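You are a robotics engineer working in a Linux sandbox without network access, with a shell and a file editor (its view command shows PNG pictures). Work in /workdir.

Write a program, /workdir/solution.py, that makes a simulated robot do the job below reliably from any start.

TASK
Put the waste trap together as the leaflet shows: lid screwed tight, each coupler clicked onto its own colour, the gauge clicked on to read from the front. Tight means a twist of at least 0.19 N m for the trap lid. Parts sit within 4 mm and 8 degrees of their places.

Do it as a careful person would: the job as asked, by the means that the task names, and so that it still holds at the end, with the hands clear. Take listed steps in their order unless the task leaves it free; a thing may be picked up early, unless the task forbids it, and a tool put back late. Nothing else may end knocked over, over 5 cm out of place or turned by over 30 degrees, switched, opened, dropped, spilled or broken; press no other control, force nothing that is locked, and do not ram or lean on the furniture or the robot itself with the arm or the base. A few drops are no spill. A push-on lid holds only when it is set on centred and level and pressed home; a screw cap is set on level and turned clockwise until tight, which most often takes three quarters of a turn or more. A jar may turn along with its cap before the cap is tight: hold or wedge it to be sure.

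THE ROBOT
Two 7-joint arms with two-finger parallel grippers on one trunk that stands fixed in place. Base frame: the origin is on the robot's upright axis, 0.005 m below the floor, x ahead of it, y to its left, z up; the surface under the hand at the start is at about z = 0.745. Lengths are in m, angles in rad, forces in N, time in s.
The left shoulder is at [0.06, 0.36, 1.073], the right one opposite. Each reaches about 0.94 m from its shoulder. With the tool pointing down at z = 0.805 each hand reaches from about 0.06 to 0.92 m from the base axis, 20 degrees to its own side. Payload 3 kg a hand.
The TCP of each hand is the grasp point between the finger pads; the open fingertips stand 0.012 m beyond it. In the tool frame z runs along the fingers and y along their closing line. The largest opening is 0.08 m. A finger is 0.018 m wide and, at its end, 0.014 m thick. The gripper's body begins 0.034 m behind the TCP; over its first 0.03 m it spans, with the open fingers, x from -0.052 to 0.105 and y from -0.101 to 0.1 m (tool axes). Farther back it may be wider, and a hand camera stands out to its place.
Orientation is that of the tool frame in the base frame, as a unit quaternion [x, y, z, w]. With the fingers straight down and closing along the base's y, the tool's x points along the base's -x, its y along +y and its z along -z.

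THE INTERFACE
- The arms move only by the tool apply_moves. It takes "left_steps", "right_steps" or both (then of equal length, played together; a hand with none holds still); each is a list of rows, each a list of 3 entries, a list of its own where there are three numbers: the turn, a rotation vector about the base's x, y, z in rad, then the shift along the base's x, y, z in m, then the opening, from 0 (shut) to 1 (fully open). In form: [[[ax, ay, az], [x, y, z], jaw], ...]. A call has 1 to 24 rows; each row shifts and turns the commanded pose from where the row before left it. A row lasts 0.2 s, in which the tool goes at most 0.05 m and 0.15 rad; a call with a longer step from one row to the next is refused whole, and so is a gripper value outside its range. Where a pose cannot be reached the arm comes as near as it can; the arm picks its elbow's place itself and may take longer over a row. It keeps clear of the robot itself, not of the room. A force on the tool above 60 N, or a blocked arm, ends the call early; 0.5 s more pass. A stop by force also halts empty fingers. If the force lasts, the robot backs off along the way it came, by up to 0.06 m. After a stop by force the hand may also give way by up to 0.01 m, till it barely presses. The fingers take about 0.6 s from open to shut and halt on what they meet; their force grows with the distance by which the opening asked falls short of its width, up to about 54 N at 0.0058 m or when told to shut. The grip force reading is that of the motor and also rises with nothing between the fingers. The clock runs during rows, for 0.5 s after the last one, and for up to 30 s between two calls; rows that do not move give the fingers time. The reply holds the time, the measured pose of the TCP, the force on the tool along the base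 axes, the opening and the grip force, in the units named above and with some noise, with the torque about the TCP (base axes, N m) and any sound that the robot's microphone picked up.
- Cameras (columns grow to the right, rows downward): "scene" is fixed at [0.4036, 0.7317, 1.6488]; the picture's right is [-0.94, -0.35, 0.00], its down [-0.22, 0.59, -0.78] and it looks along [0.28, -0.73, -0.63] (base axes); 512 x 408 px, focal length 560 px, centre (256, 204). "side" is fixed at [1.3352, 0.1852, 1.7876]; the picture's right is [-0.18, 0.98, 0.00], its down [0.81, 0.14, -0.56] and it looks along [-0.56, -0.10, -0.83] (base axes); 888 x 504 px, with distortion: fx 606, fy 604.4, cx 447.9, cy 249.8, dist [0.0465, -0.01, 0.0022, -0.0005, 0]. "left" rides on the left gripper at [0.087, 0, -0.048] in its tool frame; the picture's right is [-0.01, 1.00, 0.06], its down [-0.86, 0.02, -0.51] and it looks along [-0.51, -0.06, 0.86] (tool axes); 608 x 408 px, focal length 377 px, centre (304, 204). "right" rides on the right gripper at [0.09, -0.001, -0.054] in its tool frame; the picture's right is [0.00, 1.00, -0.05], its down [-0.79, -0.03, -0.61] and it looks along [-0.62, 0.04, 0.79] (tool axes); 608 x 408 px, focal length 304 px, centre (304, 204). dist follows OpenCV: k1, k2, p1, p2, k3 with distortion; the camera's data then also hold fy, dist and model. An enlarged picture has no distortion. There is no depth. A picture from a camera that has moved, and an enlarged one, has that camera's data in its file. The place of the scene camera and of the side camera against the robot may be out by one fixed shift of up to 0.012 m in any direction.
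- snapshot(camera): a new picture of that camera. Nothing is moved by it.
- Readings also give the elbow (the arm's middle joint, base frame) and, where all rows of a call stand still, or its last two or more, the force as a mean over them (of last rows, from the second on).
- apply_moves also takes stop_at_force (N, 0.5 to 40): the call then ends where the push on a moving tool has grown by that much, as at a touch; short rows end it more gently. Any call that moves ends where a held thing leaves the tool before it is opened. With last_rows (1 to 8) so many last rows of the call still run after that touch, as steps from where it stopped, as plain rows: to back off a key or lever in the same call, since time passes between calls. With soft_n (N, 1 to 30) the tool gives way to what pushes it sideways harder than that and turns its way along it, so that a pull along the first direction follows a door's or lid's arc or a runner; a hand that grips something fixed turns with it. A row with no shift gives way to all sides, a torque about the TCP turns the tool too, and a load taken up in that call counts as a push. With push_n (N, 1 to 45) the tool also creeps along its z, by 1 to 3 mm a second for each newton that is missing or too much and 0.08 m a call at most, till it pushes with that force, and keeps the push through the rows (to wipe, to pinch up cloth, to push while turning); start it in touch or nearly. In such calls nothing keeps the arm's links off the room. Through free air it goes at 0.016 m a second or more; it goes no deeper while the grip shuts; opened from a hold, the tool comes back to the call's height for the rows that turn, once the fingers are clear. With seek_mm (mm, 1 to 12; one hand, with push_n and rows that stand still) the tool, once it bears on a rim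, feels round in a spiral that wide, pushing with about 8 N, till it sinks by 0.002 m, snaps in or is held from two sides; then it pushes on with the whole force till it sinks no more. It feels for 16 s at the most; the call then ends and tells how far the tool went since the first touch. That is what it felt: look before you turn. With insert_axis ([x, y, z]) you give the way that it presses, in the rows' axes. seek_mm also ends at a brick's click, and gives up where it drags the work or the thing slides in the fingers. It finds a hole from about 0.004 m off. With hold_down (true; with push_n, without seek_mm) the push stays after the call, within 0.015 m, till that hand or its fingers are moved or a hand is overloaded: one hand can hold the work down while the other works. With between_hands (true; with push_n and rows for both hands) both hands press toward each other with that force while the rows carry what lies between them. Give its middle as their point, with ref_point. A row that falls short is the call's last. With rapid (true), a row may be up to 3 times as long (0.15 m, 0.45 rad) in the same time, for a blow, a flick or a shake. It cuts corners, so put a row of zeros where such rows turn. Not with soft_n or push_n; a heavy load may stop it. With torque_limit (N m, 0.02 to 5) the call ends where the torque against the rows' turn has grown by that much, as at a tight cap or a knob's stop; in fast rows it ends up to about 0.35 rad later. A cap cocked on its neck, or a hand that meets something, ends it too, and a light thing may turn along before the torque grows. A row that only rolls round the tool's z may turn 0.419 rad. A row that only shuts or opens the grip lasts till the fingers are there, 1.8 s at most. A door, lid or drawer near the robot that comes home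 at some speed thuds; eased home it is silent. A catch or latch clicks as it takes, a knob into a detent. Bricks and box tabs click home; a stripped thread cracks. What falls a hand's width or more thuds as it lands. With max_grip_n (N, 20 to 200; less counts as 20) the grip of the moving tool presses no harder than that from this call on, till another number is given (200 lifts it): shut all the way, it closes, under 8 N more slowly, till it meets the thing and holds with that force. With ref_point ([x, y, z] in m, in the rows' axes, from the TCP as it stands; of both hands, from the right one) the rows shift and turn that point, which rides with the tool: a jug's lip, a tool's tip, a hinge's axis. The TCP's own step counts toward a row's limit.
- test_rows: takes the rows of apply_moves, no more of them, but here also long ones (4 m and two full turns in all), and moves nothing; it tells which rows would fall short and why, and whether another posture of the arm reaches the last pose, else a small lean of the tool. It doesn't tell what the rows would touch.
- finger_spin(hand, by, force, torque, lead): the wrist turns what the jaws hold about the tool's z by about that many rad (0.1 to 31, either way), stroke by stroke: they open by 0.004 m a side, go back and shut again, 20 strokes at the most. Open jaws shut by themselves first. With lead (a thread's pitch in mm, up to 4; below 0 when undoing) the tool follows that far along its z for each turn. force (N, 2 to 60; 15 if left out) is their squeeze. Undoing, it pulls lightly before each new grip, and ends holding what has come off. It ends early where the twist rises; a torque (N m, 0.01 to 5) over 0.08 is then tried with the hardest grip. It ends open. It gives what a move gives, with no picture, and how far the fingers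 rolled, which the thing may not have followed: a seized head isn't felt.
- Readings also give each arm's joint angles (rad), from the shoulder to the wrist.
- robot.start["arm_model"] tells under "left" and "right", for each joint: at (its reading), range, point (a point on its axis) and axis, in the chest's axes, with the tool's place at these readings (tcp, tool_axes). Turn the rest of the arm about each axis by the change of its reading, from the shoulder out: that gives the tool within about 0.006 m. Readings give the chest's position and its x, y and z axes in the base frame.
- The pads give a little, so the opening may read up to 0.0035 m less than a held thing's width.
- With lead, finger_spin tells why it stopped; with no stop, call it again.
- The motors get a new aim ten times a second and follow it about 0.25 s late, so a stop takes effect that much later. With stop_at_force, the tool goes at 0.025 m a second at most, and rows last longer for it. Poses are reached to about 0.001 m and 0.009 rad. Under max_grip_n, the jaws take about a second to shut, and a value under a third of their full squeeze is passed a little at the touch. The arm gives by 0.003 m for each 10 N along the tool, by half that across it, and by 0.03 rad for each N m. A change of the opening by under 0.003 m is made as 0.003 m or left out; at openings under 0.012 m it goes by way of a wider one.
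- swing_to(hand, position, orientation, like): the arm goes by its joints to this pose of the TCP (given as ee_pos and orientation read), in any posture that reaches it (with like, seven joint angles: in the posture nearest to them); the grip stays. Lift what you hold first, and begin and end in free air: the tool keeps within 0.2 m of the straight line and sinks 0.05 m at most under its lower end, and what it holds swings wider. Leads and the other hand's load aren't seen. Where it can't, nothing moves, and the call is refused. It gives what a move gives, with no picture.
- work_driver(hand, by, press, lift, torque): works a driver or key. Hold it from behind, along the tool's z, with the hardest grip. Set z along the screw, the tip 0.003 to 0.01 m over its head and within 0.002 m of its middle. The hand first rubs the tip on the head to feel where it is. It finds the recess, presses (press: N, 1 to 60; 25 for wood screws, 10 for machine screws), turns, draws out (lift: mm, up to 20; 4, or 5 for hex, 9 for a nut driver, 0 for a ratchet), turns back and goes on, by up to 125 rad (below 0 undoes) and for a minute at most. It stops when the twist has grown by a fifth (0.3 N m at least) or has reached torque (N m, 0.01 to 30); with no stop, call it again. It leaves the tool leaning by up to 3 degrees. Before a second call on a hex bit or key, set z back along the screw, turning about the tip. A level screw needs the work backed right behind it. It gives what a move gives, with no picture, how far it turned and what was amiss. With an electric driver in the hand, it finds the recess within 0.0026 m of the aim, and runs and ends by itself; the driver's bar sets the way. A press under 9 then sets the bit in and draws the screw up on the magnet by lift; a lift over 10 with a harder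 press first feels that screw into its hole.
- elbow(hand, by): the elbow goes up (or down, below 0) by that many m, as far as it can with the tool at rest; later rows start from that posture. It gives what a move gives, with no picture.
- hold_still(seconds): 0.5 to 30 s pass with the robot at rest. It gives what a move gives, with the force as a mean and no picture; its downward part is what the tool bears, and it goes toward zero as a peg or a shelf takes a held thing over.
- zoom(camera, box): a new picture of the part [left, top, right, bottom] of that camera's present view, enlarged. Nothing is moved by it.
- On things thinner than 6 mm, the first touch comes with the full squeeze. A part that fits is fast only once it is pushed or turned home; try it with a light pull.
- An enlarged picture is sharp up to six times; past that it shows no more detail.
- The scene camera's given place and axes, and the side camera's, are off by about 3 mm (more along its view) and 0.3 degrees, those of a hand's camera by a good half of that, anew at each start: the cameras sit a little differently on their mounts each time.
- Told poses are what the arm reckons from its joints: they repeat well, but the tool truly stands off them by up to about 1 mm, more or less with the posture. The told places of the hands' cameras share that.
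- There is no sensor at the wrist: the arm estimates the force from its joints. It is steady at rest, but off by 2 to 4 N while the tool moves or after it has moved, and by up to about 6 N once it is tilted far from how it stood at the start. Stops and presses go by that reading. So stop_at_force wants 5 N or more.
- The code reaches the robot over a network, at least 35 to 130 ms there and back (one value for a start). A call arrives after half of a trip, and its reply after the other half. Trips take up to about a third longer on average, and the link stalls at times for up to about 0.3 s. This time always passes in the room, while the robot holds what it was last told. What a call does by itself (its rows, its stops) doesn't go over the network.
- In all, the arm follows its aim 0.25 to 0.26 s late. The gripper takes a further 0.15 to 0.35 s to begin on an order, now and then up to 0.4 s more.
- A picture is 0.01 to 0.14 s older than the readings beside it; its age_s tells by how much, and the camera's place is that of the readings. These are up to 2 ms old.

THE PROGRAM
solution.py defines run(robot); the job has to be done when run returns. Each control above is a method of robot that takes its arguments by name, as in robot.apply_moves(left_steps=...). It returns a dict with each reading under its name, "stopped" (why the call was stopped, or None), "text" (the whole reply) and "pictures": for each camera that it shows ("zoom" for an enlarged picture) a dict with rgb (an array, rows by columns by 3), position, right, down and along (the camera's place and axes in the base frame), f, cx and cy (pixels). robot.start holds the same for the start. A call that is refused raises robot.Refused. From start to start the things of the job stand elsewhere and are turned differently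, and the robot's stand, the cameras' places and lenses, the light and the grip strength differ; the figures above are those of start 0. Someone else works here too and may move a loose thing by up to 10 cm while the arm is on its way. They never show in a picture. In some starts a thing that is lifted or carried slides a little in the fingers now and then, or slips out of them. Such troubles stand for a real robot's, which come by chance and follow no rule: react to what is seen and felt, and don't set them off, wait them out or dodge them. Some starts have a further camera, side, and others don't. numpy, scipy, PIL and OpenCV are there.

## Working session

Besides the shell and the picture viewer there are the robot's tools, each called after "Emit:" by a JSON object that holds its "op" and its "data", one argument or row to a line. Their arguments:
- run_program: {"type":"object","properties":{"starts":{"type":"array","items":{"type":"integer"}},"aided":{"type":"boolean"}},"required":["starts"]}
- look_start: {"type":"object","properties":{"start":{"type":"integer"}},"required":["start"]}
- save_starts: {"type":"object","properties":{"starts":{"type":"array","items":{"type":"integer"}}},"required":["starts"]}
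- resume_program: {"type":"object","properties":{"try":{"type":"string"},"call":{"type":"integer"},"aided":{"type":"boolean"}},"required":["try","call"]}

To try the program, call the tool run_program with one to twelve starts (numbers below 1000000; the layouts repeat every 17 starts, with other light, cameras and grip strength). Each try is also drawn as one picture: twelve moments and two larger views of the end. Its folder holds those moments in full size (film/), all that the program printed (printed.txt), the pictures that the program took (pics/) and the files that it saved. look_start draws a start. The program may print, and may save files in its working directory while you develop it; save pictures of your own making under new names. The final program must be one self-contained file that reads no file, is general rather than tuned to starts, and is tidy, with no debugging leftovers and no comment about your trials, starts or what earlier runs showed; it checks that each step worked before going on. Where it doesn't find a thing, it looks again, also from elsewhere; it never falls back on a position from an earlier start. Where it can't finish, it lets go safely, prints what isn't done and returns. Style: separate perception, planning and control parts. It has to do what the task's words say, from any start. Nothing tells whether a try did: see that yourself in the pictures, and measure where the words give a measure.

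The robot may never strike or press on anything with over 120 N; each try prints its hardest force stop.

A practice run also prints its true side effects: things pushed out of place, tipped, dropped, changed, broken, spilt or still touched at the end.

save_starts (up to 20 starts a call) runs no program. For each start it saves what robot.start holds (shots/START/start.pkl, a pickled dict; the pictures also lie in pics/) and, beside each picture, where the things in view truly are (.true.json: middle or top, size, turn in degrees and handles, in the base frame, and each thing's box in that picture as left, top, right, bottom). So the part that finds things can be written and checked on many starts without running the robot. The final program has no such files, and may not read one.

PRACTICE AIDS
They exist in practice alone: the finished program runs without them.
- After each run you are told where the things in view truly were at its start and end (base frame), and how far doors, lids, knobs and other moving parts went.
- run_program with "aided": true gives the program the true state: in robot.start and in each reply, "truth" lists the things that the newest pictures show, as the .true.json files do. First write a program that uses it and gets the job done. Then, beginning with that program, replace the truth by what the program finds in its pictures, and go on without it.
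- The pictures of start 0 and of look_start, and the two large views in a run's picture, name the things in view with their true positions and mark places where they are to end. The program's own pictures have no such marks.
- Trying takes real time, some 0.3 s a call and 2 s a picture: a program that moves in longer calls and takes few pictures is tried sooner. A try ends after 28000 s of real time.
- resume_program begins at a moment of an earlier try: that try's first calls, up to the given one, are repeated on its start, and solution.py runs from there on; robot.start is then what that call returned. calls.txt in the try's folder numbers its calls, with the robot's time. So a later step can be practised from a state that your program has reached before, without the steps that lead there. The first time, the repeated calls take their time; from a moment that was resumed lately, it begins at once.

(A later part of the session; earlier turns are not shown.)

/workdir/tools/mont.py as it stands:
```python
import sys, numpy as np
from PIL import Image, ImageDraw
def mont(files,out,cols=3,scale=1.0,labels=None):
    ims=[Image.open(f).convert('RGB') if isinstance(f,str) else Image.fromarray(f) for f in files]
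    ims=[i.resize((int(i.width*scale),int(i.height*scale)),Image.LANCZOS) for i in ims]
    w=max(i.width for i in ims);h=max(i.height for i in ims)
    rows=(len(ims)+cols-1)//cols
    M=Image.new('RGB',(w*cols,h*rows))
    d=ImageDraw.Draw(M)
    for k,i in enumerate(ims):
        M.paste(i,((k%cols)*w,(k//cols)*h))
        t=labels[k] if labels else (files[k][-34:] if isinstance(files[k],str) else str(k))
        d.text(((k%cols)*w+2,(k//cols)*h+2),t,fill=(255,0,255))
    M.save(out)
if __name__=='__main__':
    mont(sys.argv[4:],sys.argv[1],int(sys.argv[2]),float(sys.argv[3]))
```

View /workdir/start0/pics/000_side.png

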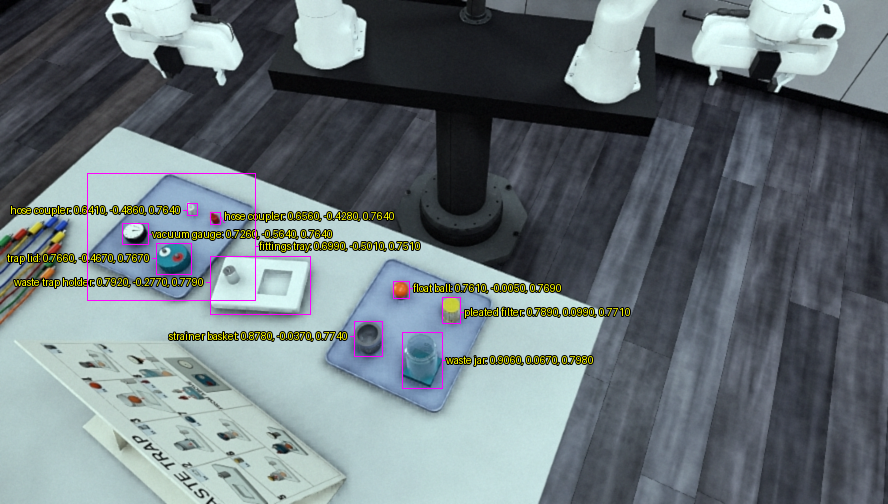

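```bash
cd /workdir && ls runs/022_start16/pics | tail -6; ls runs/022_start16/film; cat runs/022_start15/log.txt | grep -v "^.* look " | cut -c1-170 | head -150
```

```text
104_zoom.json
104_zoom.png
106_zoom.json
106_zoom.png
110_left.json
110_left.png
00_0s.png
01_17s.png
02_28s.png
03_62s.png
04_74s.png
05_90s.png
06_101s.png
07_113s.png
08_127s.png
09_137s.png
10_153s.png
11_167s.png
9 13s   find filter q0.80 [577.8 570.4 766.9] lean 0
21 30s   calib filter 6 q0.94 s0.990 [-0.7 -0.1 -1.5] [-0.3 -0.6  0.5] err [ 0.5 -0.2 -0.2]
21 30s   find lid q0.79 [811.6  57.3 759.4] lean 0
21 30s   find ball q0.94 [598.6 468.4 761.2] lean 0
21 30s   find jar q0.74 [705.1 597.3 791.3] lean 0
21 30s   find gauge q0.84 [817.8 -42.9 757.1] lean 0
21 30s   find basket q0.69 [726.1 495.9 766.6] lean 0
21 30s   find holder q0.73 [752.  269.3 772.2] lean 0
21 30s   find red coupler q0.60 [688.2  41.5 757.1] lean 0
21 30s   find white coupler q0.67 [699.3 -13.2 757.1] lean 0
35 82s   calib red coupler 6 q0.94 s0.974 [-1.  -2.4 -1.2] [ 1.5 -0.5  2.7] err [-0.5  0.4 -1.9]
35 82s PLAN jar left tilt 0.0 cost 0.0 
43 100s    lower [0.2 0.1 0.1] F[-0.5  0.5 -2.2] tw-0.05 w74.0 z821.6 strain[0.2 0.1 0.1] q1 -0.0
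45 102s    close  F[-0.4  0.6 -2.4] tw-0.10 w54.0 z821.6 strain[-0.1  0.5  0.1] q1 -0.0
52 109s   load q0.82/0.79 moved [-0.2 -0.3  0.3] err [-0.  -0.1 -0.8] dy0.2
54 114s    lower [0.4 0.4 2.1] F[-2.2  0.1 -2.1] tw0.08 w54.0 z829.5 strain[0. 0. 0.] q1 0.0
59 118s CHECK jar [0. 0. 0.] yaw 0.0
59 118s PLAN ball left tilt 0.0 cost 0.0 
65 128s    lower [-0.4  1.1 -0.7] F[-1.   0.7 -1.6] tw0.00 w51.0 z764.6 strain[-0.4  1.1 -0.7] q1 0.2
67 131s    close  F[-0.9  0.7 -1.6] tw0.01 w30.0 z764.7 strain[-0.3  1.1 -0.6] q1 0.2
74 138s   load q0.94/0.94 moved [ 0.2 -0.   0.1] err [ 0.2 -0.2 -0.3] lean 0.2/1
76 142s    lower [-0.6 -0.1  0.8] F[-0.7  0.6  1.2] tw0.02 w29.8 z860.7 strain[-0.6 -0.1  0.8] q1 0.0
81 146s CHECK ball [ 0.6 -0.9  0.4] yaw -0.0
81 146s PLAN basket left tilt 0.0 cost 0.0 
87 155s    lower [-0.5  0.4  0. ] F[-0.8  0.7 -0.5] tw0.13 w68.8 z793.0 strain[-0.5  0.4  0. ] q1 0.1
89 158s    close  F[-0.7  0.7 -0.6] tw0.11 w49.0 z793.1 strain[-0.5  0.4  0.1] q1 0.1
96 165s   load q0.80/0.79 moved [ 0.3 -0.2  0.6] err [1.3 0.1 0. ]
98 171s    lower [0.7 0.  2.9] F[-2.6  1.   3.3] tw0.01 w49.0 z860.7 strain[0.7 0.  2.9] q1 0.0
104 176s CHECK basket [ 0.3 -0.1 -1.2] yaw -60.1
104 176s PLAN filter left tilt 0.0 cost 0.0 
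110 186s    lower [-0.2  0.2  0.5] F[-0.8  0.5 -1.4] tw0.07 w53.0 z787.2 strain[-0.2  0.2  0.5] q1 0.2
112 189s    close  F[-0.7  0.5 -1.3] tw0.07 w32.0 z787.3 strain[-0.2  0.2  0.6] q1 0.2
119 197s   load q0.91/0.91 moved [ 0.1 -0.5  0.2] err [0.5 0.1 0.1]
121 202s    lower [ 0.5 -0.1  0.5] F[-0.1  0.1  0.4] tw0.17 w32.0 z870.6 strain[ 0.5 -0.1  0.5] q1 -0.0
126 206s CHECK filter [ 0.  -1.2 -0.6] yaw 0.0
126 206s PLAN lid left tilt -0.2 cost 0.1 
133 221s    lower [-1.1 -0.4 -1.1] F[-0.3  0.4 -1.2] tw0.00 w78.0 z759.2 strain[-1.1 -0.4 -1.1] q1 -0.2
135 223s    close  F[-0.5  0.6 -1.3] tw-0.08 w59.2 z759.4 strain[-1.1 -0.4 -0.9] q1 -0.2
143 235s   load q0.98/0.98 moved [ 0.3 -0.1  0.1] err [ 0.3 -0.1 -0.6] dy0.6
145 239s    lower [ 0.1 -0.5  2.5] F[ 0.1 -0.1 -1.9] tw0.16 w59.2 z860.0 strain[0. 0. 0.] q1 0.0
153 252s    lower [-0.1 -0.3 -0.4] F[ 0.5 -0.1 -2.1] tw0.11 w80.0 z859.2 strain[-0.1 -0.3 -0.4] q1 0.2
154 254s    close  F[ 0.2 -0.1 -2. ] tw0.09 w58.6 z859.2 strain[-0.2 -0.4 -0.4] q1 0.2
155 255s    press  F[-1.9 -0.2 13.8] tw0.12 w58.6 z859.1 strain[ 2.  -0.5  8.5] q1 0.2
156 260s    twist 1.40 F[ 0.4 -0.8 10.4] tw0.01 w58.4 z858.3 strain[ 2.5 -0.6  8.3] q1 0.0
157 261s    press  F[ 0.  -2.1 13.7] tw0.01 w58.4 z858.3 strain[ 3.1 -0.5 10.5] q1 0.0
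158 267s    twist 1.40 F[-0.5 -1.2 13.4] tw0.00 w58.4 z857.6 strain[ 2.5 -0.8 10.4] q1 -0.2
159 268s    press  F[-0.7 -1.1 13.3] tw0.00 w58.4 z857.6 strain[ 2.6 -0.7 10.9] q1 -0.2
160 274s    twist 1.39 F[-1.3  2.1 15.8] tw0.11 w58.4 z857.0 strain[ 2.5 -0.2 10.9] q1 -0.4
170 294s    lower [ 0.2 -0.8  0.9] F[-2.2  1.  -0.3] tw-0.03 w80.0 z858.7 strain[ 0.2 -0.8  0.9] q1 0.2
171 296s    close  F[-2.2  0.9 -0.3] tw-0.04 w59.2 z858.7 strain[ 0.2 -0.8  0.9] q1 0.2
172 298s    press  F[-3.4  0.6 11.5] tw-0.04 w59.2 z858.6 strain[ 1.8 -0.9  7.9] q1 0.2
173 303s    twist 1.39 F[-2.2  0.   9.9] tw-0.04 w59.2 z857.8 strain[ 2.3 -1.1  7.7] q1 -0.1
174 304s    press  F[-1.2  1.6 11.3] tw-0.05 w59.2 z857.8 strain[ 2.6 -1.2  9.1] q1 -0.1
175 311s    twist 1.41 F[-0.5 -0.4  9. ] tw-0.04 w59.2 z857.1 strain[ 2.2 -1.5  9. ] q1 -0.3
176 312s    press  F[ 0.1  1.4 12.5] tw0.03 w59.2 z857.1 strain[ 2.6 -1.7 10.9] q1 -0.3
177 318s    twist 1.39 F[-4.2  0.2 12.5] tw0.22 w59.2 z856.4 strain[ 2.5 -2.1 10.8] q1 -0.5
187 337s    lower [0.8 1.7 0.3] F[-1.3  1.9 -2.3] tw-0.07 w80.0 z856.5 strain[0.8 1.7 0.3] q1 0.0
188 339s    close  F[-1.7  2.  -2.1] tw-0.05 w59.4 z856.5 strain[0.5 1.6 0.3] q1 0.0
189 340s    press  F[-1.   1.7 10.8] tw-0.11 w59.4 z856.4 strain[2.2 1.5 9.1] q1 0.0
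190 348s    twist 1.41 F[-0.7  0.7 10.1] tw0.11 w59.4 z855.7 strain[2.1 1.9 9. ] q1 -0.2
191 349s    press  F[-2.5  0.8 13.8] tw0.10 w59.4 z855.6 strain[ 2.7  1.8 11.1] q1 -0.2
192 354s    ! ['stopped in row 23 (left hand): the torque grew by the amount asked; the commanded pose is now the measured one']
192 354s    twist 1.38 F[-0.5  0.8 -2.8] tw-0.16 w59.4 z855.0 strain[0. 0. 0.] q1 -0.4
193 356s    press  F[-2.2  0.8 12.5] tw-0.19 w59.4 z854.9 strain[ 2.1 -0.3  8.9] q1 -0.4
194 357s    twist 0.00 F[-3.5  0.6 14.6] tw0.17 w59.4 z854.8 strain[ 2.1 -0.3  8.8] q1 -0.4
195 358s    twist 0.01 F[-4.1  0.1 15.1] tw0.66 w59.4 z854.8 strain[ 2.  -0.3  8.8] q1 -0.4
201 363s CHECK lid [-0.  -0.1 -1.4] yaw -130.5
201 363s PLAN red coupler left tilt 0.0 cost 0.0 
207 374s    lower [-0.3  0.1  0. ] F[-0.4  0.9  0.6] tw0.04 w35.4 z756.9 strain[-0.3  0.1  0. ] q1 -0.3
209 375s    close  F[-0.5  0.8  0.6] tw0.04 w14.8 z757.0 strain[-0.3  0.1  0.1] q1 -0.3
216 383s   load q0.79/0.85 moved [ 0.3 -0.1  0.1] err [ 0.5 -0.1 -1. ]
218 387s    lower [0.7 0.1 3.6] F[ 0.4 -0.2  0.1] tw-0.05 w14.6 z880.4 strain[0. 0. 0.] q1 -0.3
219 388s    press  F[ 0.5 -0.4  9.2] tw-0.07 w14.6 z880.2 strain[ 1.6 -0.1  6.2] q1 -0.3
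220 390s    press  F[ 0.1  0.2 15.7] tw-0.03 w14.6 z880.1 strain[ 2.5 -0.3 10.2] q1 -0.3
221 391s    press  F[ 0.  -0.3 20.2] tw-0.05 w14.6 z879.9 strain[ 3.1 -0.4 13.3] q1 -0.3
222 392s    ! ['heard: snap']
222 392s    press  F[ 1.3  0.4 25.2] tw-0.09 w14.6 z879.0 strain[ 3.7 -0.5 16. ] q1 -0.3
228 397s CHECK red coupler [-0.5  0.1 -0.5] yaw 110.2
228 397s PLAN white coupler left tilt 0.0 cost 0.0 
234 409s    lower [ 0.7 -1.1 -0.1] F[-1.8  1.6 -0.9] tw0.05 w35.6 z756.5 strain[ 0.7 -1.1 -0.1] q1 -0.2
236 411s    close  F[-0.9  1.1 -0.6] tw-0.04 w14.8 z756.8 strain[ 0.9 -1.2  0.2] q1 -0.2
243 419s   load q0.59/0.61 moved [0.2 0.  0.1] err [ 0.9 -0.5 -1.1]
245 423s    lower [0.6 0.2 3.7] F[-0.4 -0.8 -0.1] tw-0.20 w14.8 z880.6 strain[0. 0. 0.] q1 -0.3
246 424s    press  F[ 0.1 -0.8  8. ] tw-0.08 w14.8 z880.4 strain[1.3 0.1 5.3] q1 -0.3
247 425s    press  F[-0.5 -0.1 14.8] tw-0.09 w14.8 z880.3 strain[ 2.1 -0.   9. ] q1 -0.3
248 426s    press  F[-1.4  0.1 20. ] tw-0.09 w14.8 z880.2 strain[ 3.1 -0.3 11.7] q1 -0.3
249 427s    press  F[-1.  -0.4 23.1] tw-0.13 w14.8 z880.1 strain[ 3.7 -0.4 14.3] q1 -0.3
250 428s    ! ['heard: snap']
250 428s    press  F[-2.2  0.2 28.2] tw0.01 w14.8 z878.9 strain[ 4.4 -0.6 16.8] q1 -0.3
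256 434s CHECK white coupler [-0.4 -0.   0.2] yaw 110.3
265 444s PLAN gauge right tilt -0.3 cost 0.3 via [660.  60.]
271 460s    lower [-0.3 -0.1  0.9] F[-0.1 -1.4  1.2] tw0.11 w62.0 z770.6 strain[-0.3 -0.1  0.9] q1 0.1
273 464s    close  F[ 0.2 -1.4  1.3] tw0.10 w41.4 z770.6 strain[-0.3 -0.1  0.9] q1 0.1
275 468s   load q0.91/0.91 moved [0.1 0.5 0. ] err [-0.6  0.1 -0.7] dy0.1
277 471s    lower [ 0.2 -0.3  9. ] F[-0.4 -0.4  0.8] tw0.06 w41.4 z770.8 strain[0. 0. 0.] q1 0.2
280 473s PLAN gauge left tilt 0.1 cost 0.1 
289 492s    lower [ 0.3 -0.3 -0.6] F[-0.9  1.6 -0.1] tw0.00 w62.8 z768.7 strain[ 0.3 -0.3 -0.6] q1 -0.0
291 496s    close  F[-1.2  1.1 -0.6] tw-0.02 w41.2 z768.9 strain[ 0.3 -0.4 -0.4] q1 -0.0
298 506s   load q0.90/0.91 moved [ 0.2 -0.3 -0.2] err [0.1 0.1 0.1] dy0.0
300 510s    lower [0.4 0.1 3.6] F[-0.8 -1.  -0.5] tw-0.07 w41.2 z825.9 strain[0. 0. 0.] q1 0.3
301 512s    press  F[-1.  -1.2  9. ] tw-0.10 w41.2 z825.7 strain[ 1.3 -0.1  5.9] q1 0.3
302 513s    ! ['heard: snap']
302 513s    press  F[-1.4  0.5 11.7] tw-0.10 w41.2 z824.7 strain[ 1.8 -0.2  8.4] q1 0.3
308 519s CHECK gauge [-0.1  0.3 -0.3] yaw -0.2
310 526s END pics 103 real 561 cpu 91
```

```bash
cd /workdir && python3 tools/mont.py tmp/a.png 2 1.0 runs/022_start16/pics/106_zoom.png runs/022_start16/pics/110_left.png && grep -n "close\|load" runs/022_start{0,13,16}/log.txt | cut -c1-150
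```

```text
runs/022_start0/log.txt:17:52 116s    close  F[ 1.  -1.1  1.6] tw0.22 w54.4 z828.7 strain[0.1 0.1 0.8] q1 0.0
runs/022_start0/log.txt:18:54 120s   load q0.89/0.88 moved [ 0.3 -0.1 -0. ] err [ 0.5  1.3 -1.1] dy-0.1 lean 0.3/1
runs/022_start0/log.txt:26:70 145s    close  F[ 1.1 -0.4  1.8] tw-0.12 w54.4 z825.9 strain[ 1.1 -0.6  0.7] q1 -0.0
runs/022_start0/log.txt:30:77 152s   load q0.68/0.68 moved [-0.2 -0.1  0.4] err [-0.4 -0.4  0.1] dy-0.6
runs/022_start13/log.txt:21:54 126s    close  F[-0.1 -1.   1.1] tw0.05 w58.4 z833.5 strain[ 0.2  0.4 -0.1] q1 0.0
runs/022_start13/log.txt:25:61 135s   load q0.47/0.47 moved [ 0.  -0.1 -0.1] err [ 0.6 -0.1 -0.4] dy0.6
runs/022_start13/log.txt:35:77 161s    close  F[0.7 0.  0.4] tw0.05 w32.1 z772.7 strain[0.7 1.  0.2] q1 0.4
runs/022_start13/log.txt:39:85 174s   load q0.94/0.92 moved [-0.   0.1  0.2] err [-0.6  0.4 -0.3] lean 0.1/6
runs/022_start13/log.txt:49:101 200s    close  F[-1.5 -0.6  0.1] tw0.15 w52.5 z803.5 strain[ 0.1 -0.7  0.4] q1 0.3
runs/022_start13/log.txt:53:109 214s   load q0.80/0.83 moved [ 0.2  0.  -0.2] err [ 0.2 -0.3 -0.3] lean 0.5/1
runs/022_start13/log.txt:63:125 241s    close  F[-0.8  0.2  0.4] tw0.04 w34.9 z796.5 strain[ 0.3 -0.4  0.4] q1 0.6
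runs/022_start13/log.txt:67:133 253s   load q0.93/0.93 moved [ 0. -0. -0.] err [-0.7  0.2  0.2] lean 0.2/1
runs/022_start13/log.txt:77:152 284s    close  F[-1.3 -2.3  3.3] tw-0.11 w63.8 z766.6 strain[ 0.3  0.4 -0.3] q1 -0.1
runs/022_start13/log.txt:81:160 299s   load q0.99/0.99 moved [ 0.3  0.  -0.1] err [ 0.2 -0.  -0. ] dy0.4
runs/022_start13/log.txt:86:175 327s    close  F[ 0.4 -0.2  1.4] tw0.09 w63.8 z875.5 strain[-0.   0.5 -0.4] q1 0.1
runs/022_start13/log.txt:94:189 354s    close  F[-0.2 -0.8  1. ] tw0.03 w63.8 z875.0 strain[-0.9  0.6  0.2] q1 0.1
runs/022_start13/log.txt:102:203 382s    close  F[ 0.8 -0.6  0.3] tw0.13 w63.7 z874.6 strain[0.3 0.3 0.7] q1 0.0
runs/022_start13/log.txt:110:217 410s    close  F[1.4 0.1 1. ] tw0.12 w63.4 z871.7 strain[ 0.2 -0.3 -1.1] q1 0.0
runs/022_start13/log.txt:118:231 437s    close  F[ 0.9 -1.4  4. ] tw0.10 w63.0 z871.7 strain[-0.2  0.   0.1] q1 0.0
runs/022_start13/log.txt:126:245 465s    close  F[0.5 0.5 0.5] tw0.26 w63.8 z870.8 strain[-0.2 -0.3  0.2] q1 0.0
runs/022_start16/log.txt:17:45 104s    close  F[-0.7 -0.3 -0.8] tw0.03 w54.7 z817.5 strain[ 0.6 -0.1 -0.2] q1 -0.0
runs/022_start16/log.txt:21:52 111s   load q0.54/0.64 moved [-0.2  0.1 -2.6] err [ 0.3 -0.4  0. ] dy-1.8
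runs/022_start16/log.txt:31:67 133s    close  F[ 1.1 -0.4 -1.7] tw-0.02 w29.5 z761.8 strain[-0.5  0.1  0.3] q1 -0.1
runs/022_start16/log.txt:35:74 141s   load q0.62/1.00 moved [ 0.3 -0.1 -2.3] err [ 0.4 -0.7 -0.3] lean 0.2/6
runs/022_start16/log.txt:45:89 160s    close  F[-0.6  0.2  0.1] tw-0.12 w46.8 z789.1 strain[-0.3 -0.   0.1] q1 -0.0
```

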